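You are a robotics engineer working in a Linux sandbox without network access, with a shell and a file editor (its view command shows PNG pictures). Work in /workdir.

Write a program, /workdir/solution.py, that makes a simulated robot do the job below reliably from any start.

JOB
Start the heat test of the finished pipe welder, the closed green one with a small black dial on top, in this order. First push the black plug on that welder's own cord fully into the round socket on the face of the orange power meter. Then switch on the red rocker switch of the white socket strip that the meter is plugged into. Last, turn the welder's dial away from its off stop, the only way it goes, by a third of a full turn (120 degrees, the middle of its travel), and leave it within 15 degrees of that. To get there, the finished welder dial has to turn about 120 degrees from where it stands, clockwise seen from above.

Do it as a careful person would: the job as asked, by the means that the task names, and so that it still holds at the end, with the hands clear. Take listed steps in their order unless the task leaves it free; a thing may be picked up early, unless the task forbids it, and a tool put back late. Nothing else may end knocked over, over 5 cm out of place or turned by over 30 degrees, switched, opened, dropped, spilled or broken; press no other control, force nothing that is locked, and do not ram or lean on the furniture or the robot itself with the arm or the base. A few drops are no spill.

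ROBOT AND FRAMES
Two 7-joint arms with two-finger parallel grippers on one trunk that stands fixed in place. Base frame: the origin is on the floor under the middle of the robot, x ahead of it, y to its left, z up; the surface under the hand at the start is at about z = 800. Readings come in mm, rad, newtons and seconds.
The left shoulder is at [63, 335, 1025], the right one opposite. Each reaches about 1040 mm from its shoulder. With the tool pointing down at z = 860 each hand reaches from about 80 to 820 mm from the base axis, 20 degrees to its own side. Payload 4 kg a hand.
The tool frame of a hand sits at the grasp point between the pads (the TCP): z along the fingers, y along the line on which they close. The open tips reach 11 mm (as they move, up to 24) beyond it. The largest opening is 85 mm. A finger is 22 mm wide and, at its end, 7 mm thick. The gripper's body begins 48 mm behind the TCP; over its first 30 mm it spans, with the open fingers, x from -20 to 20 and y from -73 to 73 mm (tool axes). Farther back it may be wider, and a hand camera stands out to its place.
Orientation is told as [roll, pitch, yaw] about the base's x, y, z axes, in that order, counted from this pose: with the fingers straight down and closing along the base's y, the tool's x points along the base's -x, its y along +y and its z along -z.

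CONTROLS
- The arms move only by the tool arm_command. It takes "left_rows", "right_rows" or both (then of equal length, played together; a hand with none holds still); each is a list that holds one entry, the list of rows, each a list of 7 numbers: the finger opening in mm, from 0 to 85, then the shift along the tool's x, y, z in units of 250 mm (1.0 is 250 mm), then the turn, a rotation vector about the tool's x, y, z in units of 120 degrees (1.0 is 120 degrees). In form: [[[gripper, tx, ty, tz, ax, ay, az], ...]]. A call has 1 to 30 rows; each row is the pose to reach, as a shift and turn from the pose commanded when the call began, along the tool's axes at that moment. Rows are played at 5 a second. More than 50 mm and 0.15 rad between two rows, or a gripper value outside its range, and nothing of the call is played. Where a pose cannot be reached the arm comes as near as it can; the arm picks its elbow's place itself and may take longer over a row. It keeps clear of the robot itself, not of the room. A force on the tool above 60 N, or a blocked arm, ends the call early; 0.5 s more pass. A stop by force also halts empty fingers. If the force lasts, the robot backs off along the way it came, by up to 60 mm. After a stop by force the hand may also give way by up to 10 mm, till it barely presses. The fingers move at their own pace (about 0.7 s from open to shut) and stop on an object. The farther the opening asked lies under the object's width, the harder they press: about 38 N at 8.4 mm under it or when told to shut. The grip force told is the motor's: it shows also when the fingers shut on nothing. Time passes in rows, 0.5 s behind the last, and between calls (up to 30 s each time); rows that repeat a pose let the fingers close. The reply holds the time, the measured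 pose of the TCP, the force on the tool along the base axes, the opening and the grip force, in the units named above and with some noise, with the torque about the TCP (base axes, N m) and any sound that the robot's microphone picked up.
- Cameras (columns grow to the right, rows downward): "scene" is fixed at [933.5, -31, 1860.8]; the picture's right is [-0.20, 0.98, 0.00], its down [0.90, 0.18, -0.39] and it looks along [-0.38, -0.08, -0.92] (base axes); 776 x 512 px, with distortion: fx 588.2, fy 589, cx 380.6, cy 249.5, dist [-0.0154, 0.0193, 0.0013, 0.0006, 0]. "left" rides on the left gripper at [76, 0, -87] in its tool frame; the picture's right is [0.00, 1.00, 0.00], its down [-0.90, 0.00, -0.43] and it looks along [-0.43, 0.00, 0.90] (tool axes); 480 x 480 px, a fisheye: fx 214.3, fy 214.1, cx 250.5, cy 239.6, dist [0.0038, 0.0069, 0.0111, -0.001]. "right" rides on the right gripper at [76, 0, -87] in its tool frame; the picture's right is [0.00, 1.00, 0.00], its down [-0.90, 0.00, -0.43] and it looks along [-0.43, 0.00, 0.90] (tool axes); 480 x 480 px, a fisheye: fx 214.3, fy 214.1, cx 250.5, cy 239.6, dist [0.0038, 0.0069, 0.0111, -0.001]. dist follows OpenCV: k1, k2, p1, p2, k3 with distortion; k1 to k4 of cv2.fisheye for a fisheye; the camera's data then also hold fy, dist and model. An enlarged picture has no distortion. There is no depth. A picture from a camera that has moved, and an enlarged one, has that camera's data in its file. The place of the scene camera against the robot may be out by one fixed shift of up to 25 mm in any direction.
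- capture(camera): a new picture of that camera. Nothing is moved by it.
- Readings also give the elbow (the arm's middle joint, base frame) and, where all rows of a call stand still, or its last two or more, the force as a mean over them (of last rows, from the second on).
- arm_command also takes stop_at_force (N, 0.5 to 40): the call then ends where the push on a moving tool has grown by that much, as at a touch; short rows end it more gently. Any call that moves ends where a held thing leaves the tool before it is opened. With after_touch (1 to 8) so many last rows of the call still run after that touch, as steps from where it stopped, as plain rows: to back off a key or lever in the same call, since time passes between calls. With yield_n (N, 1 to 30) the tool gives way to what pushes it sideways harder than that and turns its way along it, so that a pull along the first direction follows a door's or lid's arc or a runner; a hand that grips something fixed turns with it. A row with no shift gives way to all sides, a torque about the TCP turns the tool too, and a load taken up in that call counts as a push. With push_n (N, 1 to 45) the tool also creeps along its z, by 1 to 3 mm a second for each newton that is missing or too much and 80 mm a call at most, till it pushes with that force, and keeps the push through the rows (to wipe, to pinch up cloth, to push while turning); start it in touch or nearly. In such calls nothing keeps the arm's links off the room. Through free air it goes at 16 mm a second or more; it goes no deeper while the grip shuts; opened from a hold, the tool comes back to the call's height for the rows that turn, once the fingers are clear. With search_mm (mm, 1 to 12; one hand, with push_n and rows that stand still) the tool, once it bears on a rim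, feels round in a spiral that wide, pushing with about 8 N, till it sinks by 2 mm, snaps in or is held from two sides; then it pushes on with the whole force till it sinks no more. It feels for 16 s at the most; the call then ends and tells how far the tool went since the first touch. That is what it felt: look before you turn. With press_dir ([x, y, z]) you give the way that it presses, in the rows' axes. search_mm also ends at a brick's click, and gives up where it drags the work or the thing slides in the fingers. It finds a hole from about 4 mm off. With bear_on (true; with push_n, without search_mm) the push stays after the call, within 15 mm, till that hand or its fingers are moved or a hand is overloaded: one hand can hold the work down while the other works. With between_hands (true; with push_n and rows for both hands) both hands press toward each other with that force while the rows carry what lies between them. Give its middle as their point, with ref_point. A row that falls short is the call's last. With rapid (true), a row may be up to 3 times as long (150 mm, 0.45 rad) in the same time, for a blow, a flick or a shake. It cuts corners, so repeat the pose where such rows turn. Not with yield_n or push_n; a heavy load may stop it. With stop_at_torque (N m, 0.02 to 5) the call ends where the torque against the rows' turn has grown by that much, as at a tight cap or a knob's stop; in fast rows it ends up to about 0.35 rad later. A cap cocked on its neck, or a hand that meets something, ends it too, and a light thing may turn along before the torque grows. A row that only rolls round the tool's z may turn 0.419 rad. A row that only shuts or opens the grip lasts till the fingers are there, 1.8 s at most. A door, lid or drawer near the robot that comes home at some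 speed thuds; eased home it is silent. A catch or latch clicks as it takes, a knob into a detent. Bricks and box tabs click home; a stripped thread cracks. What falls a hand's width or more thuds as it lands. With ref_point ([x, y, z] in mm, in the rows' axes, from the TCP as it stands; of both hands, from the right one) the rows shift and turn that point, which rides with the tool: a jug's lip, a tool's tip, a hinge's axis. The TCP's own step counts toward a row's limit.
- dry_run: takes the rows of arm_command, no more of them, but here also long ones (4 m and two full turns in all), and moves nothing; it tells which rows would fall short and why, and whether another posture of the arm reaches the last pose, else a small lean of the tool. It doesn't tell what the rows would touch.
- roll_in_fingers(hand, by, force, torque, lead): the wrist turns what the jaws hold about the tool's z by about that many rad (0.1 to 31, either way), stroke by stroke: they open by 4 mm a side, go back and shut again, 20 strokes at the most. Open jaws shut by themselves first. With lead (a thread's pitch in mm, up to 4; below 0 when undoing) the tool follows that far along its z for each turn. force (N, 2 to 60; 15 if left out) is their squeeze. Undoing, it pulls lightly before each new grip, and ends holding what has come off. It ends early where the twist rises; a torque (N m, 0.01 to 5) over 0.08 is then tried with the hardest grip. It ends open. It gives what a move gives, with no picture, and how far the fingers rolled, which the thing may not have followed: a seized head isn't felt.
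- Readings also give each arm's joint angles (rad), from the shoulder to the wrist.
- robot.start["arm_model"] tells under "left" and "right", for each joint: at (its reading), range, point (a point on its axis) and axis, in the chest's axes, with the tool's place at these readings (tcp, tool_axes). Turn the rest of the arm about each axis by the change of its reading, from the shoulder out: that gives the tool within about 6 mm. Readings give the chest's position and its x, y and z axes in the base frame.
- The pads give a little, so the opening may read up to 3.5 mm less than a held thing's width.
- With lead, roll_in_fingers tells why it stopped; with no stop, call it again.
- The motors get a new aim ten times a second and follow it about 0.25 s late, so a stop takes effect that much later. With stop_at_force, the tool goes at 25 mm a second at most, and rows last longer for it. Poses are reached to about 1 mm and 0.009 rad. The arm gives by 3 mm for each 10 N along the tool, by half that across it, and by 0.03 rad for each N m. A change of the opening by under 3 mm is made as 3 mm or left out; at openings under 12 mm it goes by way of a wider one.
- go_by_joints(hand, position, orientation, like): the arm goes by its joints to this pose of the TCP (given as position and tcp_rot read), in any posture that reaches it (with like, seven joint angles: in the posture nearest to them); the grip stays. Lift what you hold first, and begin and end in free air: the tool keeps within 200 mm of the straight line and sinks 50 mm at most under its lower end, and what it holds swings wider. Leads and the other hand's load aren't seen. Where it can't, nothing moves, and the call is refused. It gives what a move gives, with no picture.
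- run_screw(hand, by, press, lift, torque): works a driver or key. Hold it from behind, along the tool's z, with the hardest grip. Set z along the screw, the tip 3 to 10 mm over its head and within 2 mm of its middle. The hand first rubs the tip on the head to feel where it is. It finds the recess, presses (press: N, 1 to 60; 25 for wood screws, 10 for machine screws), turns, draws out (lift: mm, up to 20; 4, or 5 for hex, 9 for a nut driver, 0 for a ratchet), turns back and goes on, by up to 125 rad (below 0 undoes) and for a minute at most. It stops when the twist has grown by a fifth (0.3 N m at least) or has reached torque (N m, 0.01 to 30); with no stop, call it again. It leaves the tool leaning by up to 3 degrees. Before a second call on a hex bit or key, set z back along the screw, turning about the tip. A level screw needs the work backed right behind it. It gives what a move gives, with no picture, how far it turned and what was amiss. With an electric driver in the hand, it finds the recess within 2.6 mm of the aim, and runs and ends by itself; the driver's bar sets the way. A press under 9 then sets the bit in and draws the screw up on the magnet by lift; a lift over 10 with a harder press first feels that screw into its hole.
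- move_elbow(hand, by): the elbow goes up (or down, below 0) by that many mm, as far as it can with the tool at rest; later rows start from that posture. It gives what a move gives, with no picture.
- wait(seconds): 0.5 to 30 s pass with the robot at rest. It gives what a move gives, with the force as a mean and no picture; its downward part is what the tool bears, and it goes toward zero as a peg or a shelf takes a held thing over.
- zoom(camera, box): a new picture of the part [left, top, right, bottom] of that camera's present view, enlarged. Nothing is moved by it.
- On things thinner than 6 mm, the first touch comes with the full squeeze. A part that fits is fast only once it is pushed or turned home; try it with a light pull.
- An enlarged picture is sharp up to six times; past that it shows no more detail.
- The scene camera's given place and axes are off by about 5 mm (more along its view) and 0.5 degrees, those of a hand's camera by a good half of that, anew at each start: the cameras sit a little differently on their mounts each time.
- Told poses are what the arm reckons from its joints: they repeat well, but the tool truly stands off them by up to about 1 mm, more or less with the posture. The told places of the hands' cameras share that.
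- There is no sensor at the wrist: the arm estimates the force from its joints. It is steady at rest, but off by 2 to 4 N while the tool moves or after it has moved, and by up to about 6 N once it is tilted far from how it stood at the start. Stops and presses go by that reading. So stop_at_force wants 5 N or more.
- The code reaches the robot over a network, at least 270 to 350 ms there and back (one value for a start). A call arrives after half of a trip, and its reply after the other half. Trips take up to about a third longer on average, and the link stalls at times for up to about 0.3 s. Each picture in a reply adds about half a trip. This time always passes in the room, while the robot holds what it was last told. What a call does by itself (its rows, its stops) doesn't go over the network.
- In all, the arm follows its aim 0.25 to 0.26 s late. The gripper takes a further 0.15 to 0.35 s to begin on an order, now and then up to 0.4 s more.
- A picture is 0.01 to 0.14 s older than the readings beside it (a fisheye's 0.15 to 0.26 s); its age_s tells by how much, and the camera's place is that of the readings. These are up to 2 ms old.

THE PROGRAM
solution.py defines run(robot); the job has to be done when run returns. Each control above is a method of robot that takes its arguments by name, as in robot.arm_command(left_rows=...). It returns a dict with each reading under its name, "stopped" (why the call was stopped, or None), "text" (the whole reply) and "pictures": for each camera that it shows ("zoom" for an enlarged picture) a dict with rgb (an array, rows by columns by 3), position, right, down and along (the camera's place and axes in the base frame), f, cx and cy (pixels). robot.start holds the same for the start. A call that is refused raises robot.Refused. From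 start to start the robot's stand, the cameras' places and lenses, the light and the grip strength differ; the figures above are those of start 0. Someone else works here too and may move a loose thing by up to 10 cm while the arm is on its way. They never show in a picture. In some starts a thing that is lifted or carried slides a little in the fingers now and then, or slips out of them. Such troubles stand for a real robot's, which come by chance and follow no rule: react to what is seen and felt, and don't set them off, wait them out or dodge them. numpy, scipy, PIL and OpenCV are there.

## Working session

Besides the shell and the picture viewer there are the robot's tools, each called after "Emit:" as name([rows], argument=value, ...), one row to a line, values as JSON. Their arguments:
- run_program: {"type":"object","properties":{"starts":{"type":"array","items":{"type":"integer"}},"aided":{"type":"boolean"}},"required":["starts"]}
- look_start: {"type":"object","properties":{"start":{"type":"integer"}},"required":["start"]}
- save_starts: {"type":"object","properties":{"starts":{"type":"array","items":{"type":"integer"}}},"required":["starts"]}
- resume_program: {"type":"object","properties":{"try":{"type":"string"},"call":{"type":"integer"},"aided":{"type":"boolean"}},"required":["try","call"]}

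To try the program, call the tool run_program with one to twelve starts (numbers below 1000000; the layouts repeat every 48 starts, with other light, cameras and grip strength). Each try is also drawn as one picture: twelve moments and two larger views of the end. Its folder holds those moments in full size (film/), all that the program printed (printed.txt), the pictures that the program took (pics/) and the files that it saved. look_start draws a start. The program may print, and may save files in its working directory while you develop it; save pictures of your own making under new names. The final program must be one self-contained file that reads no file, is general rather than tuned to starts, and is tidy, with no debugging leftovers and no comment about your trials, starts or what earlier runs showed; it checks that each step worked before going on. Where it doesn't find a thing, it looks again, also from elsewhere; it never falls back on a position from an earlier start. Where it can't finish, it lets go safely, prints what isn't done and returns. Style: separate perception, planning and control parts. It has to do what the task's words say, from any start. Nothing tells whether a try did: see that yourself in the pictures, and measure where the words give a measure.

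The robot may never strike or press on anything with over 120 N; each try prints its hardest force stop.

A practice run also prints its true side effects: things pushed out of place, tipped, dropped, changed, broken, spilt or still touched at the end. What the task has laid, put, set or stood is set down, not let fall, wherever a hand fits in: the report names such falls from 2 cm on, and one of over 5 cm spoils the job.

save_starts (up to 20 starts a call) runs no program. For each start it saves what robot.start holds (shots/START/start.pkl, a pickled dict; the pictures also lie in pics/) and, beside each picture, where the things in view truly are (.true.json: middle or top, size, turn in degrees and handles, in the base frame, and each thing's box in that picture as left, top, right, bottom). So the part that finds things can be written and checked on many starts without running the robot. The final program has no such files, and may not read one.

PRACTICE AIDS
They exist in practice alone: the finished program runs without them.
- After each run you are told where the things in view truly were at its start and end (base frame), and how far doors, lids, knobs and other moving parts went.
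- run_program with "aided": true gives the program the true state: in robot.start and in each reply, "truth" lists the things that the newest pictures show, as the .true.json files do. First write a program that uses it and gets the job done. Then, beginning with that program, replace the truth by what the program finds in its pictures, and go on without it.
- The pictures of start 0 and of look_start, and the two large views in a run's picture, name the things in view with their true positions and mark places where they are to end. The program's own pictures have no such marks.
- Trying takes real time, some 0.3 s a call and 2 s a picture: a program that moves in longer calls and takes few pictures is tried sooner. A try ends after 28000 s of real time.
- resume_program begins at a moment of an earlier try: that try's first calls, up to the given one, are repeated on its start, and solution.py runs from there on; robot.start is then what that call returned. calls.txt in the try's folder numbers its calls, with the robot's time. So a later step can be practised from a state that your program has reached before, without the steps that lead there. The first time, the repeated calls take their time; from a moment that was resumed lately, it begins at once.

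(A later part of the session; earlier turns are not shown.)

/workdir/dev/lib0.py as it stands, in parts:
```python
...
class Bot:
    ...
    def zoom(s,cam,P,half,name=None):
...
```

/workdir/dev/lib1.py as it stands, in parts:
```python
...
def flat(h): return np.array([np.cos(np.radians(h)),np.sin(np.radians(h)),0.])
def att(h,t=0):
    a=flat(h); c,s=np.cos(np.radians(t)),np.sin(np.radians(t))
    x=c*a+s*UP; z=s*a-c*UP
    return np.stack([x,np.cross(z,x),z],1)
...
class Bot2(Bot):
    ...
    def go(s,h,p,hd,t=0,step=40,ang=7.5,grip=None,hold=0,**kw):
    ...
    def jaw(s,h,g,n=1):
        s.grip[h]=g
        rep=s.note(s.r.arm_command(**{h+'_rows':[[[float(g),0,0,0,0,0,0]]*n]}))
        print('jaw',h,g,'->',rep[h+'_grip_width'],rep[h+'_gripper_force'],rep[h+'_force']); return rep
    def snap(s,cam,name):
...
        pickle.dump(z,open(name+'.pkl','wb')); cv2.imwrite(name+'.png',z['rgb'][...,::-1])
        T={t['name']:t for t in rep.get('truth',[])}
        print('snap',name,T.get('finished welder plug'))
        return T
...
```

View /workdir/dev/a.png

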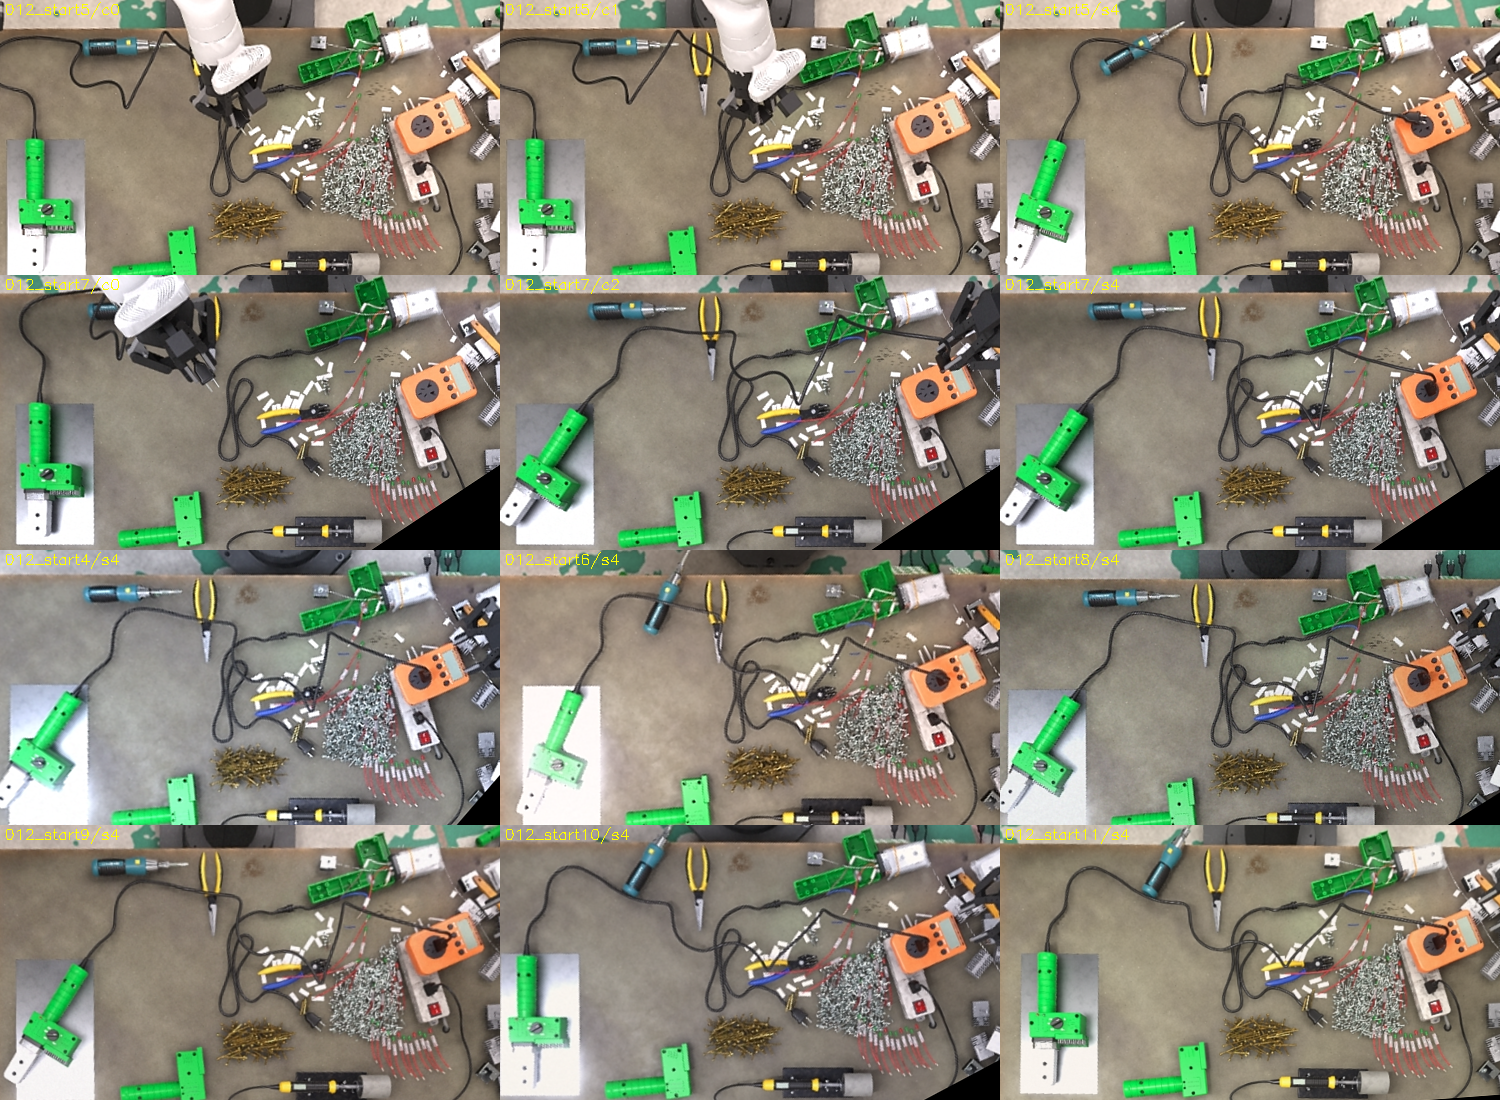

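```bash
cd /workdir; ls; ls dev runs; cat dev/lib0.py dev/lib1.py
```

```text
dev
pics
runs
shots
solution.py
start0
dev:
a.png
dialtest.py
lib0.py
lib1.py
log.txt
mont.py
sheet.py
top.py

runs:
003_start1
004_start1
005_start0
006_start0
007_start0
007_start1
007_start2
007_start3
008_start0
009_start0
010_start0
011_start0
012_start10
012_start11
012_start4
012_start5
012_start6
012_start7
012_start8
012_start9
import numpy as np, cv2, pickle, time
from scipy.spatial.transform import Rotation as Rot
_log=open('log.txt','w')
def print(*a): _log.write(' '.join(map(str,a))+'\n'); _log.flush()
R0=np.diag([-1.,1.,-1.])
def rpy2R(r): return Rot.from_euler('xyz',r).as_matrix()@R0
def R2rpy(R): return Rot.from_matrix(R@R0.T).as_euler('xyz')
def rz(d): return Rot.from_euler('z',d,degrees=True).as_matrix()
def ry(d): return Rot.from_euler('y',d,degrees=True).as_matrix()
def rx(d): return Rot.from_euler('x',d,degrees=True).as_matrix()
def project(pic,P):
    P=np.atleast_2d(P)-pic['position']
    x,y,z=P@pic['right'],P@pic['down'],P@pic['along']
    m=pic.get('model'); fy=pic.get('fy',pic['f'])
    if m=='fisheye':
        r=np.hypot(x,y); t=np.arctan2(r,z); k=pic['dist']
        td=t*(1+k[0]*t**2+k[1]*t**4+k[2]*t**6+k[3]*t**8); s=td/np.maximum(r,1e-9)
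        a,b=x*s,y*s
    else:
        a,b=x/z,y/z
        if m=='radial':
            k=pic['dist']; r2=a*a+b*b; s=1+k[0]*r2+k[1]*r2**2+k[4]*r2**3
            a,b=a*s+2*k[2]*a*b+k[3]*(r2+2*a*a), b*s+k[2]*(r2+2*b*b)+2*k[3]*a*b
    return np.stack([pic['cx']+pic['f']*a,pic['cy']+fy*b],-1)
class Bot:
    def __init__(s,robot):
        s.r=robot; s.last=robot.start; s.grip={'left':85.,'right':85.}; s.n=0; s.pics={h:{'rgb':np.zeros((480,480,3)),'f':214.3,'fy':214.1,'cx':250.5,'cy':239.6,'dist':[0.0038,0.0069,0.0111,-0.001],'model':'fisheye'} for h in ('left','right')}; s.pics.update(robot.start.get('pictures',{}))
    def note(s,rep):
        if 'left_position' in rep: s.last=rep
        s.pics.update(rep.get('pictures',{}) or {})
        return rep
    def pose(s,h): return np.array(s.last[h+'_position'],float), rpy2R(s.last[h+'_tcp_rot'])
    def rows(s,h,p,R,step=40,ang=0.12,grip=None,n=None):
        p0,Q=s.pose(h); d=Q.T@(np.array(p,float)-p0); w=Rot.from_matrix(Q.T@R).as_rotvec()
        n=n or max(1,int(np.ceil(max(np.linalg.norm(d)/step,np.linalg.norm(w)/ang))))
        g=s.grip[h] if grip is None else grip
        return [[float(g),*(d*i/n/250).tolist(),*(w*i/n/np.radians(120)).tolist()] for i in range(1,n+1)]
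    def move(s,h,p,R,step=40,ang=0.12,grip=None,**kw):
        if grip is not None: s.grip[h]=grip
        while True:
            rows=s.rows(h,p,R,step,ang)
            t=time.time()
            rep=s.note(s.r.arm_command(**{h+'_rows':[rows[:30]]},**kw))
            q,Q=s.pose(h)
            print('move',h,len(rows),'t',rep['time'],'err',np.round(q-p,1),round(np.degrees(Rot.from_matrix(Q.T@R).magnitude()),2),'F',rep[h+'_force'],'w',rep[h+'_grip_width'],rep['stopped'],list(rep.get('pictures',{})),'J',rep[h+'_joint angles'])
            if len(rows)<=30 or rep['stopped']: return rep
    def zoom(s,cam,P,half,name=None):
        pic=dict(s.pics[cam])
        if cam!='scene':
            p,R=s.pose(cam); pic.update(position=p+R@[76,0,-87],right=R@[0,1,0],down=R@[-.9026,0,-.4305],along=R@[-.4305,0,.9026])
        u=project(pic,P)[0]
        H,W=pic['rgb'].shape[:2]
        box=[int(max(0,u[0]-half)),int(max(0,u[1]-half)),int(min(W,u[0]+half)),int(min(H,u[1]+half))]
        rep=s.r.zoom(camera=cam,box=box); z=rep['pictures']['zoom']
        if name: pickle.dump(z,open(name+'.pkl','wb')); cv2.imwrite(name+'.png',z['rgb'][...,::-1])
        return z
def ortho(pic,c,half,res,yaw=0):
    n=int(2*half/res); g=(np.arange(n)-(n-1)/2)*res
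    A,B=np.meshgrid(g,g,indexing='ij'); Q=rz(yaw)
    P=np.array(c,float)+A.reshape(-1,1)*Q[:,0]+B.reshape(-1,1)*Q[:,1]
    u=project(pic,P).reshape(n,n,2).astype(np.float32)
    return cv2.remap(pic['rgb'],u[...,0],u[...,1],cv2.INTER_CUBIC)
def grid(im,res,step=5):
    im=im.copy(); n=im.shape[0]; ov=im.copy()
    for k in range(-40,41):
        i=int(round((n-1)/2+k*step/res))
        if 0<=i<n:
            col=(255,255,0) if k==0 else (0,255,255)
            cv2.line(ov,(i,0),(i,n),col,1); cv2.line(ov,(0,i),(n,i),col,1)
    return cv2.addWeighted(im,.7,ov,.3,0)
UP=np.array([0,0,1.])
def flat(h): return np.array([np.cos(np.radians(h)),np.sin(np.radians(h)),0.])
def att(h,t=0):
    a=flat(h); c,s=np.cos(np.radians(t)),np.sin(np.radians(t))
    x=c*a+s*UP; z=s*a-c*UP
    return np.stack([x,np.cross(z,x),z],1)
def wrap(a): return (a+180)%360-180
class Bot2(Bot):
    def ht(s,h):
        p,R=s.pose(h); y=R[:,1]; hd=np.degrees(np.arctan2(y[1],y[0]))+90
        a=flat(hd); t=np.degrees(np.arctan2(R[:,2]@a,-R[2,2]))
        j7=np.degrees(s.last[h+'_joint angles'][6]); sh=np.array([63,335 if h=='left' else -335])
        w=p-310*R[:,2]; az=np.degrees(np.arctan2(w[1]-sh[1],w[0]-sh[0]))
        est=az+(-j7 if h=='left' else j7)
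        return est+wrap(hd-est),t
    def go(s,h,p,hd,t=0,step=40,ang=7.5,grip=None,hold=0,**kw):
        if grip is not None: s.grip[h]=grip
        p=np.array(p,float)
        while True:
            p0,Q=s.pose(h); h0,t0=s.ht(h)
            n=max(1,int(np.ceil(max(np.linalg.norm(p-p0)/step,np.hypot(hd-h0,t-t0)/ang))))
            rows=[]
            for i in range(1,n+1):
                f=i/n; R=att(h0+(hd-h0)*f,t0+(t-t0)*f); w=Rot.from_matrix(Q.T@R).as_rotvec()
                if np.linalg.norm(w)>2.6 or len(rows)==30: break
                rows.append([float(s.grip[h]),*(Q.T@(p-p0)*f/250).tolist(),*(w/np.radians(120)).tolist()])
            done=len(rows)==n
            rows=(rows+[rows[-1]]*hold)[:30]
            rep=s.note(s.r.arm_command(**{h+'_rows':[rows]},**kw))
            q,Q=s.pose(h)
            print('go',h,len(rows),'t',rep['time'],'err',np.round(q-p,1),round(np.degrees(Rot.from_matrix(Q.T@att(hd,t)).magnitude()),2),'F',rep[h+'_force'],'w',rep[h+'_grip_width'],rep[h+'_gripper_force'],rep['stopped'],'J',np.round(rep[h+'_joint angles'],2),s.brief(h))
            if done or rep['stopped']: return rep
    def T(s): return {t['name']:t for t in s.last.get('truth',[])}
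    def brief(s,h):
        t=s.T().get('finished welder plug')
        if not t: return ''
        p,R=s.pose(h); return f"PLUG {t['centre']} {t['yaw']} {t['tilt']} rel {np.round(R.T@(t['centre']-p),1)}"
    def nudge(s,h,d,n=1,hold=0,**kw):
        p,R=s.pose(h); v=R.T@np.array(d,float)/250
        rows=[[float(s.grip[h]),*(v*(i+1)/n).tolist(),0,0,0] for i in range(n)]; rows+=[rows[-1]]*hold
        rep=s.note(s.r.arm_command(**{h+'_rows':[rows]},**kw))
        ex=[l for l in rep['text'].split('\n') if not l.startswith(('right_','left_','chest','time','right joints','left joints')) or 'mean' in l]
        print('nudge',d,rep['time'],rep[h+'_position'],rep[h+'_force'],rep[h+'_grip_width'],ex); return rep
    def jaw(s,h,g,n=1):
        s.grip[h]=g
        rep=s.note(s.r.arm_command(**{h+'_rows':[[[float(g),0,0,0,0,0,0]]*n]}))
        print('jaw',h,g,'->',rep[h+'_grip_width'],rep[h+'_gripper_force'],rep[h+'_force']); return rep
    def snap(s,cam,name):
        rep=s.note(s.r.capture(camera=cam)); z=rep['pictures'][cam]
        pickle.dump(z,open(name+'.pkl','wb')); cv2.imwrite(name+'.png',z['rgb'][...,::-1])
        T={t['name']:t for t in rep.get('truth',[])}
        print('snap',name,T.get('finished welder plug'))
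        return T
def tell(rep):
    print('   >>',' | '.join(l for l in rep['text'].split('\n') if not l.startswith(('right_','chest','left_joint','left_elbow','right joints'))))
```

```bash
cd /workdir; sed -n '/^def run/,$p' solution.py; cat dev/mont.py dev/top.py; cat shots/0/pics/*scene*.true.json | head -c 6000
```

```text
def run(robot):
    b=Bot2(robot)
    T=b.T()
    P='finished welder plug'
    plug=np.array(T[P]['centre']); met=np.array(T['power meter']['centre']); dial=np.array(T['finished welder dial']['centre']); sw=np.array(T['socket strip switch']['pivot'])
    home=plug.copy()
    b.go('left',[330,420,1100],0)
    b.go('right',plug+[-90,0,200],0)
    b.go('right',plug+[-90,0,70],0,grip=50)
    T=b.snap('right','r0'); plug=np.array(T[P]['centre']); yaw=T[P]['yaw']
    b.zoom('right',plug,60,'plug_a')
    g=plug-4*flat(yaw); g[2]=826.5
    b.go('right',g+[0,0,30],yaw,12); b.go('right',g+[0,0,2],yaw,12,step=15)
    b.jaw('right',0)
    b.go('right',g+[0,0,25],yaw,12,step=15)
    q=home+[-100,135,18.5]
    b.go('right',q+[0,0,25],10,12,step=20); b.go('right',q+[0,0,2.5],10,12,step=10); b.jaw('right',45)
    b.go('right',q+[0,0,100],10,12)
    b.go('right',[450,-520,1050],0); T=b.snap('scene','s2')
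    plug=np.array(T[P]['centre']); yaw=T[P]['yaw']
    if abs(yaw-15)>40: print('ODD'); return
    b.go('left',plug+[-40,0,160],yaw,55,grip=50)
    z=att(yaw,55)[:,2]
    g=plug-7*flat(yaw); g[2]=813; g=g-14*z
    b.go('left',g+[0,0,40],yaw,55); b.zoom('left',plug,60,'plug_d')
    T=b.T(); plug=np.array(T[P]['centre']); yaw=T[P]['yaw']; g=plug-7*flat(yaw); g[2]=813; g=g-14*z
    b.go('left',g,yaw,55,step=10,stop_at_force=10)
    b.jaw('left',0); b.zoom('left',plug,60,'plug_f')
    b.go('left',g+[0,0,60],yaw,55,step=20)
    sock=met+15*flat(-67); sock[2]=857
    high=int(robot.start['pictures']['scene']['f']*10)%2
    print('HIGH',high)
    mid=(g+sock)/2; mid[2]=1150 if high else 960
    if high: b.go('left',[mid[0],g[1]+100,1100],35,25,step=20); b.snap('scene','c0')
    b.go('left',mid,55,0,step=20); b.snap('scene','c1')
    b.go('left',sock+[0,0,200 if high else 120],113,-35,step=20); b.snap('scene','c2')
    T=b.snap('left','a'); plug=np.array(T[P]['centre'])
    if T[P]['tilt']>30: print('LOST'); b.snap('scene','lost'); return
    off=b.pose('left')[0]-(plug-[0,0,28])
    b.go('left',sock+off+[0,0,15],113,-35,step=20); b.zoom('left',sock+[0,0,12],45,'h_b')
    off=b.pose('left')[0]-(np.array(b.T()[P]['centre'])-[0,0,28])
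    b.go('left',sock+off+[0,0,7],113,-35); b.zoom('left',sock+[0,0,8],40,'h_c')
    R=b.pose('left')[1]
    rep=b.note(robot.arm_command(left_rows=[[[0,0,0,0,0,0,0]]*10],push_n=45,search_mm=4,press_dir=(R.T@-UP).tolist())); tell(rep); print(b.brief('left'))
    b.zoom('left',sock+[0,0,8],40,'h_d')
    b.jaw('left',45)
    p,R=b.pose('left'); b.go('left',p-90*R[:,2],113,-35,step=20); b.zoom('left',sock+[0,0,8],45,'h_e')
    b.snap('scene','s4'); T=b.snap('right','r4'); print('END',[(n,T[n]['centre'],T[n].get('yaw')) for n in T if n in('cordless screwdriver','long-nose pliers','finished pipe welder')])
import sys,cv2,numpy as np
cols=int(sys.argv[1]); H=int(sys.argv[2]); ims=[]
for f in sys.argv[3:]:
    im=cv2.imread(f); im=cv2.resize(im,(int(im.shape[1]*H/im.shape[0]),H),interpolation=cv2.INTER_AREA if H<im.shape[0] else cv2.INTER_CUBIC)
    cv2.putText(im,'/'.join(f.split('/')[-3:]).replace('runs/','').replace('pics/','')[:-4],(4,14),0,.45,(0,255,255),1); ims.append(im)
rows=[np.hstack(ims[i:i+cols]) for i in range(0,len(ims),cols)]
W=max(r.shape[1] for r in rows)
cv2.imwrite('/workdir/dev/a.png',np.vstack([np.pad(r,((0,0),(0,W-r.shape[1]),(0,0))) for r in rows]))
import sys,re; sys.path.insert(0,'/workdir/dev')
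import os; os.chdir('/workdir/dev')
from lib0 import *
import json,builtins
cols=int(sys.argv[1]); ims=[]
for f in sys.argv[2:]:
    f='/workdir/runs/'+f
    s=int(re.search(r'start(\d+)',f).group(1))
    pic=pickle.load(open(f+'.pkl','rb'))
    T={t['name']:t for t in json.load(open(f'/workdir/shots/{s%48 if s%48<40 else 0}/pics/000_scene.true.json'))['things']}
    m=np.array(T['power meter']['centre'])
    X,Y=np.meshgrid(np.arange(m[0]-250,m[0]+300,2.),np.arange(m[1]-860,m[1]+140,2.),indexing='ij')
    u=project(pic,np.stack([X,Y,X*0+805],-1).reshape(-1,3)).reshape(*X.shape,2).astype(np.float32)
    im=cv2.remap(pic['rgb'],u[...,0],u[...,1],cv2.INTER_CUBIC)[...,::-1].copy()
    cv2.putText(im,f[14:],(4,14),0,.5,(0,255,255),1); ims.append(im)
while len(ims)%cols: ims.append(ims[0]*0)
cv2.imwrite('/workdir/dev/a.png',np.vstack([np.hstack(ims[i:i+cols]) for i in range(0,len(ims),cols)]))
{"time_s": 0.0, "things": [{"name": "finished welder plug", "centre": [787.0, -315.0, 808.0], "size": [16.0, 24.0, 56.0], "yaw": -2.0, "tilt": 90, "foot_top_z": [800.0, 816.0], "box": [227, 365, 243, 398]}, {"name": "power meter", "centre": [605.0, 304.0, 832.0], "size": [128.0, 82.0, 49.0], "yaw": -67.0, "tilt": 0, "foot_top_z": [808.0, 857.0], "box": [564, 313, 650, 374]}, {"name": "socket strip switch", "centre": [725.0, 296.0, 826.0], "handles": [[731.0, 298.0, 829.0], [719.0, 294.0, 827.0]], "moves": "turns", "axis": [-0.29, 0.96, 0.0], "pivot": [726.0, 296.0, 824.0], "now": -11.0, "shut_open": [-11.0, 11.0], "box": [586, 408, 600, 421]}, {"name": "finished welder dial", "centre": [766.0, -437.0, 853.0], "handles": [[766.0, -437.0, 854.0]], "moves": "turns", "axis": [0.0, 0.0, -1.0], "pivot": [766.0, -437.0, 845.0], "now": 0.0, "shut_open": [0.0, 240.0], "box": [159, 345, 174, 358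]}, {"name": "screwdriver direction switch", "centre": [441.0, -280.0, 834.0], "handles": [[441.0, -280.0, 837.0]], "moves": "slides", "axis": [0.03, -1.0, 0.0], "now": 0.0, "shut_open": [0.0, 7.0], "box": [300, 202, 305, 207]}, {"name": "screwdriver cross bit", "centre": [439.0, -205.0, 816.0], "moves": "turns", "axis": [0.03, -1.0, 0.0], "pivot": [439.0, -210.0, 816.0], "now": -0.0, "shut_open": [0.0, 360.0], "box": [333, 212, 352, 217]}, {"name": "cordless screwdriver", "centre": [442.0, -295.0, 816.0], "size": [150.0, 31.0, 31.0], "yaw": -88.0, "tilt": 0, "foot_top_z": [800.0, 831.0], "box": [257, 195, 334, 218]}, {"name": "thermostat capillary", "centre": [450.0, 159.0, 824.0], "corners": [[455.0, 214.0, 831.0], [455.0, 214.0, 831.0], [436.0, 107.0, 814.0], [436.0, 107.0, 814.0]], "top_z": 831.0, "box": [501, 242, 558, 259]}, {"name": "brown core sleeve", "centre": [440.0, 165.0, 823.0], "size": [17.0, 6.0, 6.0], "yaw": 152.0, "tilt": 17, "foot_top_z": [818.0, 829.0], "box": [528, 245, 535, 252]}, {"name": "cord brown core", "centre": [461.0, 157.0, 823.0], "corners": [[506.0, 116.0, 813.0], [441.0, 207.0, 823.0], [432.0, 176.0, 816.0], [506.0, 116.0, 813.0]], "top_z": 830.0, "box": [501, 245, 552, 278]}, {"name": "thermostat", "centre": [435.0, 93.0, 815.0], "size": [31.0, 23.0, 30.0], "yaw": 87.0, "tilt": 0, "foot_top_z": [800.0, 830.0], "box": [484, 233, 501, 250]}, {"name": "short red lamp lead", "centre": [464.0, 197.0, 826.0], "corners": [[490.0, 193.0, 836.0], [453.0, 209.0, 827.0], [450.0, 195.0, 824.0], [469.0, 181.0, 812.0]], "top_z": 836.0, "box": [537, 255, 556, 273]}, {"name": "short lead sleeve", "centre": [469.0, 205.0, 829.0], "size": [20.0, 6.0, 6.0], "yaw": -22.0, "tilt": 44, "foot_top_z": [823.0, 836.0], "box": [549, 259, 556, 269]}, {"name": "long-nose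 pliers moving arm", "centre": [465.0, -150.0, 805.0], "moves": "turns", "axis": [0.0, 0.0, 1.0], "pivot": [518.0, -135.0, 800.0], "now": 0.0, "shut_open": [0.0, -14.0], "box": [361, 209, 372, 289]}, {"name": "long red lamp lead", "centre": [502.0, 166.0, 825.0], "corners": [[547.0, 147.0, 821.0], [458.0, 177.0, 812.0], [458.0, 177.0, 812.0], [547.0, 147.0, 821.0]], "top_z": 829.0, "box": [515, 259, 537, 300]}, {"name": "cord blue core", "centre": [509.0, 147.0, 823.0], "corners": [[538.0, 154.0, 824.0], [508.0, 166.0, 824.0], [500.0, 135.0, 824.0], [505.0, 116.0, 811.0]], "top_z": 825.0, "box": [501, 274, 529, 295]}]}
```

View /workdir/start0/pics/000_scene.png

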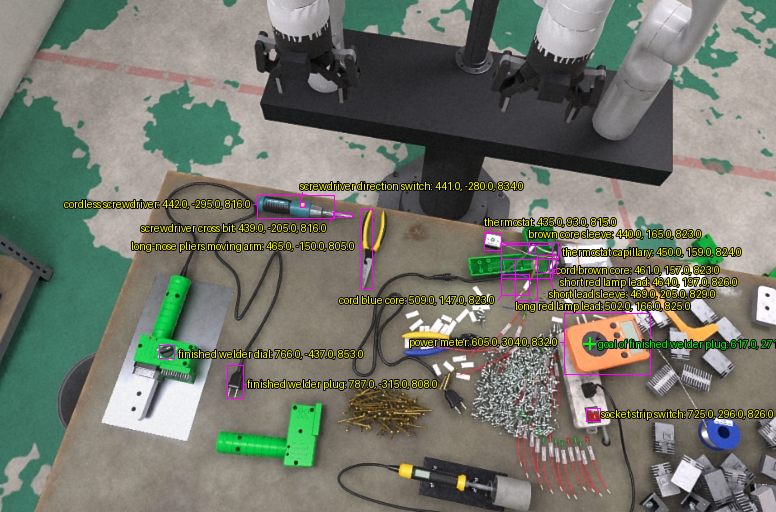

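```bash
cd /workdir; python dev/top.py 3 012_start4/s2 012_start4/c0 012_start4/c1 012_start4/c2 012_start4/s4 012_start10/s4 012_start10/s2 012_start10/c1 012_start10/c2; cat runs/012_start4/log.txt | cut -c1-330; for i in 0 1 2 3 4 5; do python - <<E
import json
T={t['name']:t for t in json.load(open('shots/$i/pics/000_scene.true.json'))['things']}
print($i,[(n,T[n]['centre'],T[n].get('yaw')) for n in T if n in ('finished welder plug','power meter','finished welder dial','cordless screwdriver')])
E
done
```

```text
go left 20 t 4.7 err [ 22.1 -57.3   3.7] 36.07 F [0.5, -0.6, -1.2] w 85.2 0.0 None J [-0.26 -0.04 -0.13  1.72 -0.01  1.47  0.76] PLUG [787.0, -265.0, 808.0] -2.0 90 rel [719.9 250.7 299.1]
go left 5 t 6.5 err [-0.4  0.  -0.8] 0.26 F [-0.4, -1.4, -0.7] w 85.2 0.1 None J [-0.36 -0.07 -0.04  1.75 -0.    1.46  0.32] PLUG [787.0, -265.0, 808.0] -2.0 90 rel [454.4 687.2 290.7]
go right 19 t 11.1 err [-80.4 -64.   15.8] 37.51 F [-1.2, -0.9, -0.8] w 85.2 0.1 None J [-0.23  0.67 -0.5   1.04  0.3   1.5  -0.85] PLUG [787.0, -265.0, 808.0] -2.0 90 rel [  96.6 -154.9  215.3]
go right 6 t 13.3 err [-0.4 -0.2  1.2] 0.18 F [-1.3, 2.0, 0.3] w 85.2 0.2 None J [-0.05  0.94 -0.58  0.59  0.47  1.69 -0.26] PLUG [787.0, -265.0, 808.0] -2.0 90 rel [ 89.8  -0.3 201.5]
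go right 4 t 14.9 err [ 0.4  0.3 -0.4] 0.17 F [0.5, 1.1, 0.6] w 50.3 0.1 None J [-0.11  1.   -0.58  0.9   0.5   1.35 -0.35] PLUG [787.0, -265.0, 808.0] -2.0 90 rel [89.5  0.1 69.8]
snap r0 {'name': 'finished welder plug', 'centre': [787.0, -265.0, 808.0], 'size': [16.0, 24.0, 56.0], 'yaw': -2.0, 'tilt': 90, 'foot_top_z': [800.0, 816.0]}
go right 3 t 17.2 err [-0.2  0.6 -1.7] 0.31 F [-0.3, 1.2, -0.8] w 50.3 0.1 None J [-0.07  1.08 -0.53  0.8   0.55  1.15 -0.36] PLUG [787.0, -265.0, 808.0] -2.0 90 rel [-5.4  0.7 46.7]
go right 2 t 18.4 err [ 0.1 -0.9  0.9] 0.24 F [-0.6, 1.3, 0.7] w 50.3 0.1 None J [-0.08  1.1  -0.52  0.84  0.56  1.09 -0.38] PLUG [787.0, -265.0, 808.0] -2.0 90 rel [-0.7 -0.9 21.7]
jaw right 0 -> 24.0 51.7 [-1.1, 1.6, 0.6]
go right 2 t 21.1 err [-0.7  0.8  0.3] 0.26 F [-2.2, 2.3, -2.7] w 24.0 52.3 None J [-0.07  1.08 -0.52  0.82  0.55  1.13 -0.37] PLUG [786.0, -265.0, 830.0] 40.0 90 rel [-0.9  0.8 22.1]
go right 9 t 23.9 err [ 1.   0.7 -0.9] 0.29 F [-0.3, 1.8, 0.0] w 24.0 51.9 None J [ 0.07  0.93 -0.56  1.19  0.6   0.96 -0.52] PLUG [692.0, -129.0, 829.0] 1.0 90 rel [-0.6  0.3 22. ]
go right 3 t 25.3 err [ 0.  -1.6  0.7] 0.29 F [-2.9, 2.9, 0.6] w 24.0 52.1 None J [ 0.06  0.95 -0.54  1.22  0.61  0.92 -0.52] PLUG [691.0, -131.0, 808.0] 12.0 90 rel [-0.5  0.1 22.1]
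jaw right 45 -> 44.9 0.1 [-2.9, 1.9, 0.8]
go right 3 t 28.4 err [ 0.6 -0.4  0.8] 0.31 F [-0.9, 3.5, -0.8] w 44.9 0.0 None J [ 0.06  0.86 -0.6   1.08  0.55  1.14 -0.46] PLUG [692.0, -129.0, 808.0] 24.0 90 rel [-20.3  -1.  117.7]
go right 12 t 31.6 err [ 1.  -1.5 -0.6] 0.31 F [-1.2, 2.4, -0.2] w 44.9 0.1 None J [-0.95  0.4  -0.73  1.45  0.26  1.39  0.21] PLUG [692.0, -129.0, 808.0] 24.0 90 rel [ 241.7 -391.1  242.9]
snap s2 {'name': 'finished welder plug', 'centre': [692.0, -129.0, 808.0], 'size': [16.0, 24.0, 56.0], 'yaw': 24.0, 'tilt': 90, 'foot_top_z': [800.0, 816.0]}
go left 17 t 36.4 err [ 0.4  1.2 -0.8] 0.5 F [0.1, 0.0, -1.8] w 50.3 0.1 None J [ 1.    1.06  0.01  0.79  0.99  1.29 -1.71] PLUG [692.0, -129.0, 808.0] 24.0 90 rel [-109.7   18.4  120.6]
go left 3 t 38.5 err [ 0.1 -1.2  1.4] 0.29 F [1.4, -0.7, -1.7] w 50.3 0.0 None J [ 0.98  1.24  0.01  0.74  1.03  1.2  -1.82] PLUG [692.0, -129.0, 808.0] 24.0 90 rel [-33.7  -1.3  46.7]
go left 5 t 42.1 err [-0.1  0.2 -0.2] 0.23 F [-0.1, -0.9, 1.0] w 50.3 0.0 None J [ 0.99  1.29  0.03  0.74  1.04  1.16 -1.87] PLUG [692.0, -129.0, 808.0] 24.0 90 rel [ 0.1  0.2 22.5]
jaw left 0 -> 24.0 51.8 [-1.6, -0.1, 2.5]
go left 3 t 45.6 err [ 0.3  0.3 -3.5] 0.27 F [0.4, 0.4, -1.7] w 24.0 51.7 None J [ 0.98  1.21  0.02  0.74  1.01  1.21 -1.79] PLUG [693.0, -128.0, 864.0] 154.0 90 rel [ 0.1 -0.4 23.6]
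HIGH 1
go left 13 t 49.4 err [ 0.7 -0.9 -5.7] 1.14 F [0.5, -1.5, -1.6] w 24.0 51.3 None J [ 0.74  1.04 -0.17  0.09  0.63  1.87 -1.19] PLUG [652.0, -32.0, 1072.0] -145.0 61 rel [-0.8  0.1 24.4]
snap c0 {'name': 'finished welder plug', 'centre': [652.0, -32.0, 1072.0], 'size': [16.0, 24.0, 56.0], 'yaw': -145.0, 'tilt': 61, 'foot_top_z': [1052.0, 1093.0]}
go left 8 t 51.0 err [-1.000e-01 -1.302e+02 -5.350e+01] 30.92 F [0.8, -1.1, -1.6] w 24.0 52.0 None J [ 0.73  1.06 -0.18  0.02  0.62  1.92 -1.18] PLUG [650.0, -23.0, 1074.0] -144.0 59 rel [-1.1 -0.3 24.2]
snap c1 {'name': 'finished welder plug', 'centre': [650.0, -23.0, 1074.0], 'size': [16.0, 24.0, 56.0], 'yaw': -144.0, 'tilt': 59, 'foot_top_z': [1053.0, 1096.0]}
go left 19 t 56.0 err [ 0.  -0.2 -1. ] 0.28 F [-0.3, -0.2, -2.1] w 24.0 51.9 None J [-0.58  0.55 -0.4   1.31 -0.42  1.24 -1.61] PLUG [616.0, 327.0, 1037.0] -67.0 1 rel [-0.5 -0.4 23.6]
snap c2 None
snap a {'name': 'finished welder plug', 'centre': [617.0, 327.0, 1037.0], 'size': [16.0, 24.0, 56.0], 'yaw': -67.0, 'tilt': 1, 'foot_top_z': [1009.0, 1065.0]}
go left 7 t 59.1 err [-0.3  0.4 -0.1] 0.43 F [-0.6, -0.8, 0.4] w 24.0 51.7 None J [-0.63  0.7  -0.42  1.54 -0.44  0.93 -1.4 ] PLUG [610.0, 340.0, 900.0] -67.0 0 rel [-1.  -0.3 23.9]
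go left 1 t 60.6 err [ 0.5 -0.1 -0.5] 0.28 F [-0.1, -0.9, -0.3] w 24.0 51.8 None J [-0.63  0.72 -0.43  1.54 -0.41  0.92 -1.41] PLUG [611.0, 341.0, 891.0] -67.0 1 rel [-0.2 -0.3 23.7]
   >> time: 68.5 | left_position: [601.6, 354.2, 888.7] | left_tcp_rot: [0.005, -0.63, -1.18] | left_force: [-1.6, -1.7, 0.6] | left_mean force: [-1.7, -0.15, 8.65] | left_moment: [0.29, 0.06, 0.41] | left_grip_width: 24.0 | left_gripper_force: 51.8 | left joints allow a turn about the tool's z of: [5.585, -2.094] | the left too
PLUG [607.0, 341.0, 870.0] -68.0 1 rel [-0.5 -0.2 23.5]
jaw left 45 -> 44.9 0.0 [-1.3, -0.5, 0.3]
go left 5 t 72.1 err [-0.2  0.9  1. ] 0.26 F [-0.4, -2.2, -2.1] w 44.9 0.0 None J [-0.73  0.64 -0.4   1.48 -0.43  1.1  -1.37] 
snap s4 None
snap r4 None
END []
0 [('finished welder plug', [787.0, -315.0, 808.0], -2.0), ('power meter', [605.0, 304.0, 832.0], -67.0), ('finished welder dial', [766.0, -437.0, 853.0], None), ('cordless screwdriver', [442.0, -295.0, 816.0], -88.0)]
1 [('finished welder plug', [687.0, -315.0, 808.0], -2.0), ('power meter', [505.0, 304.0, 832.0], -67.0), ('finished welder dial', [666.0, -437.0, 853.0], None), ('cordless screwdriver', [342.0, -295.0, 816.0], -88.0)]
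2 [('finished welder plug', [687.0, -265.0, 808.0], -2.0), ('power meter', [505.0, 354.0, 832.0], -67.0), ('finished welder dial', [666.0, -387.0, 853.0], None)]
3 [('finished welder plug', [737.0, -265.0, 808.0], -2.0), ('power meter', [555.0, 354.0, 832.0], -67.0), ('finished welder dial', [716.0, -387.0, 853.0], None)]
4 [('finished welder plug', [787.0, -265.0, 808.0], -2.0), ('power meter', [605.0, 354.0, 832.0], -66.0), ('finished welder dial', [766.0, -387.0, 853.0], None)]
5 [('finished welder plug', [737.0, -315.0, 808.0], -2.0), ('power meter', [555.0, 304.0, 832.0], -67.0), ('finished welder dial', [716.0, -437.0, 853.0], None)]
```

View /workdir/dev/a.png

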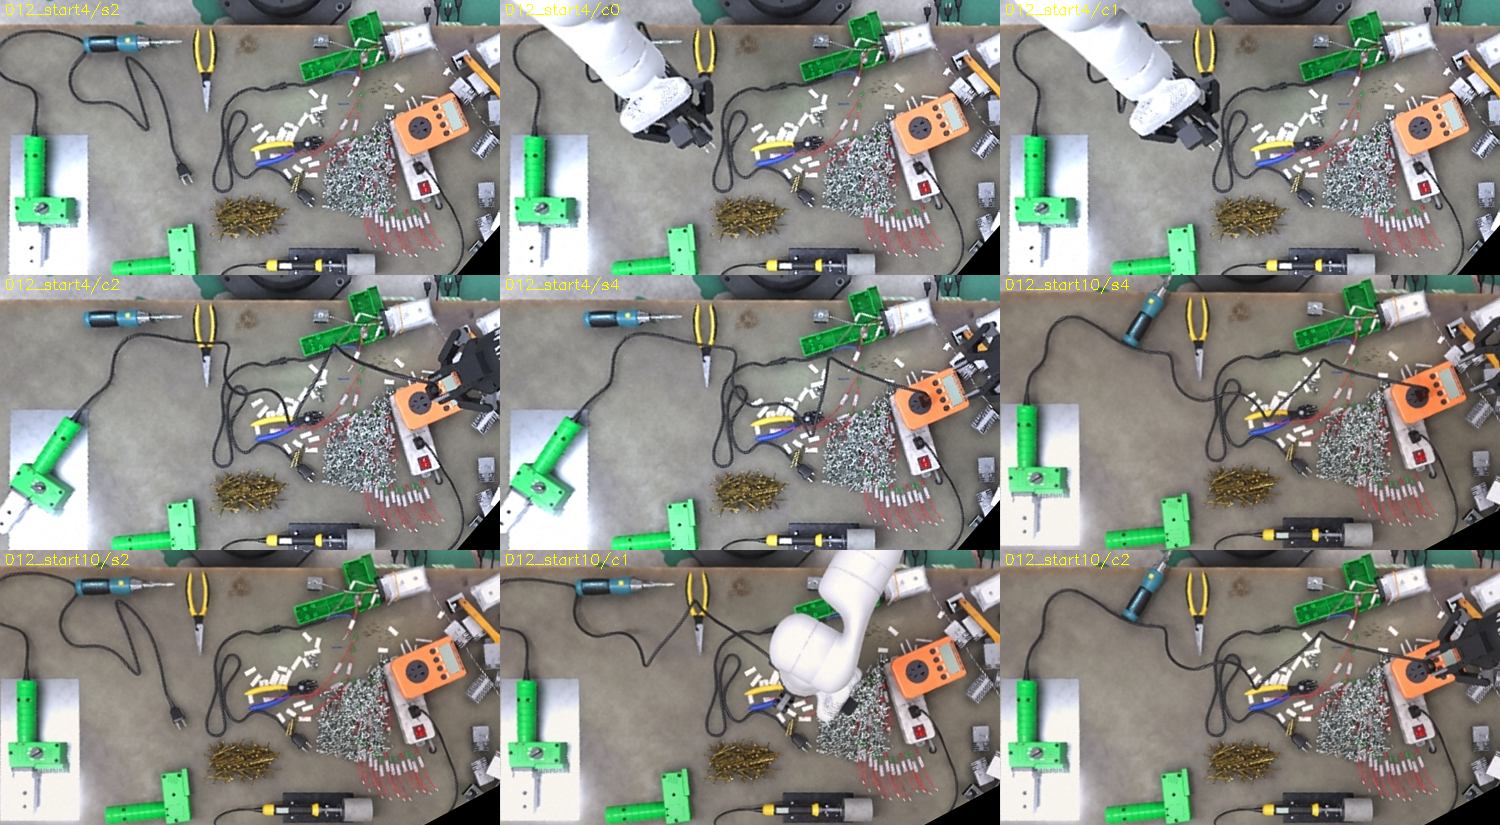

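```bash
cd /workdir; cat > dev/lib2.py <<'E'
def start_no(robot):
    key=round(float(robot.start['pictures']['scene']['position'][0]),1)
    return KEYS.get(key,-1)
E
python - <<'E' >> dev/lib2.py
import pickle
print('KEYS=',{round(float(pickle.load(open(f'/workdir/shots/{i}/start.pkl','rb'))['pictures']['scene']['position'][0]),1):i for i in range(40)})
E
cat dev/lib0.py dev/lib1.py dev/lib2.py - > solution.py <<'E'
def run(robot):
    b=Bot2(robot); N=start_no(robot); print('start',N)
    T=b.T()
    P='finished welder plug'
    plug=np.array(T[P]['centre']); met=np.array(T['power meter']['centre']); dial=np.array(T['finished welder dial']['centre'])
    home=plug.copy(); sd=home+[-345,-30,8]
    b.go('left',[330,420,1100],0)
    b.go('right',sd+[-40,-30,170],0); b.zoom('right',sd,130,'k0')
    b.go('right',plug+[-90,0,200],0,grip=50)
    yaw=T[P]['yaw']
    g=plug-4*flat(yaw); g[2]=826.5
    b.go('right',g+[0,0,30],yaw,12); b.go('right',g+[0,0,2],yaw,12,step=15)
    b.jaw('right',0)
    b.go('right',g+[0,0,25],yaw,12,step=15)
    q=home+[-100,135,18.5]
    b.go('right',q+[0,0,25],10,12,step=20); b.go('right',q+[0,0,2.5],10,12,step=10); b.jaw('right',45)
    b.go('right',q+[0,0,100],10,12)
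    T=b.snap('right','s2')
    plug=np.array(T[P]['centre']); yaw=T[P]['yaw']
    b.go('right',sd+[-40,-30,170],0); b.zoom('right',sd,130,'k1')
    b.go('right',sd+[0,-200,170],90,20); b.snap('right','k2')
    if abs(yaw-15)>40: print('ODD'); return
    b.go('left',plug+[-40,0,160],yaw,55,grip=50)
    z=att(yaw,55)[:,2]
    g=plug-7*flat(yaw); g[2]=813; g=g-14*z
    b.go('left',g+[0,0,40],yaw,55)
    b.go('left',g,yaw,55,step=10,stop_at_force=10)
    b.jaw('left',0)
    b.go('left',g+[0,0,60],yaw,55,step=20)
    sock=met+15*flat(-67); sock[2]=857
    if N%2==0:
        path=[([g[0]-30,g[1]+20,1100],30,55),([g[0]-50,g[1]+40,1250],40,70),([g[0]-50,g[1]+140,1250],50,65),([g[0]-40,g[1]+240,1150],60,45),([g[0]-40,g[1]+330,1000],80,10),(sock+[0,-60,110],113,-35)]
    else:
        path=[([g[0]+40,g[1]+80,900],40,55),([g[0]+80,g[1]+160,940],40,55),([g[0]+100,g[1]+240,960],50,45),([g[0]+100,g[1]+320,960],60,30),([g[0]+40,g[1]+380,960],80,0),(sock+[0,-60,110],113,-35)]
    for i,(p,h,t) in enumerate(path):
        b.go('left',p,h,t,step=20); b.zoom('right',sd+[50,50,0],170,f'm{i}')
    b.go('left',sock+[-10,20,60],113,-35,step=20)
    T=b.snap('scene','s4')
E
cat dev/lib2.py | tail -1 | cut -c1-300
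```

```text
KEYS= {933.5: 0, 703.5: 1, 513.3: 2, 861.1: 3, 741.4: 4, 939.0: 5, 629.3: 6, 798.5: 7, 767.5: 8, 841.3: 9, 742.8: 10, 885.7: 11, 897.1: 12, 785.2: 13, 675.3: 14, 650.5: 15, 635.6: 16, 824.9: 17, 793.9: 18, 727.7: 19, 797.4: 20, 709.5: 21, 652.3: 22, 700.8: 23, 711.6: 24, 360.7: 25, 589.3: 26, 827.2:
```

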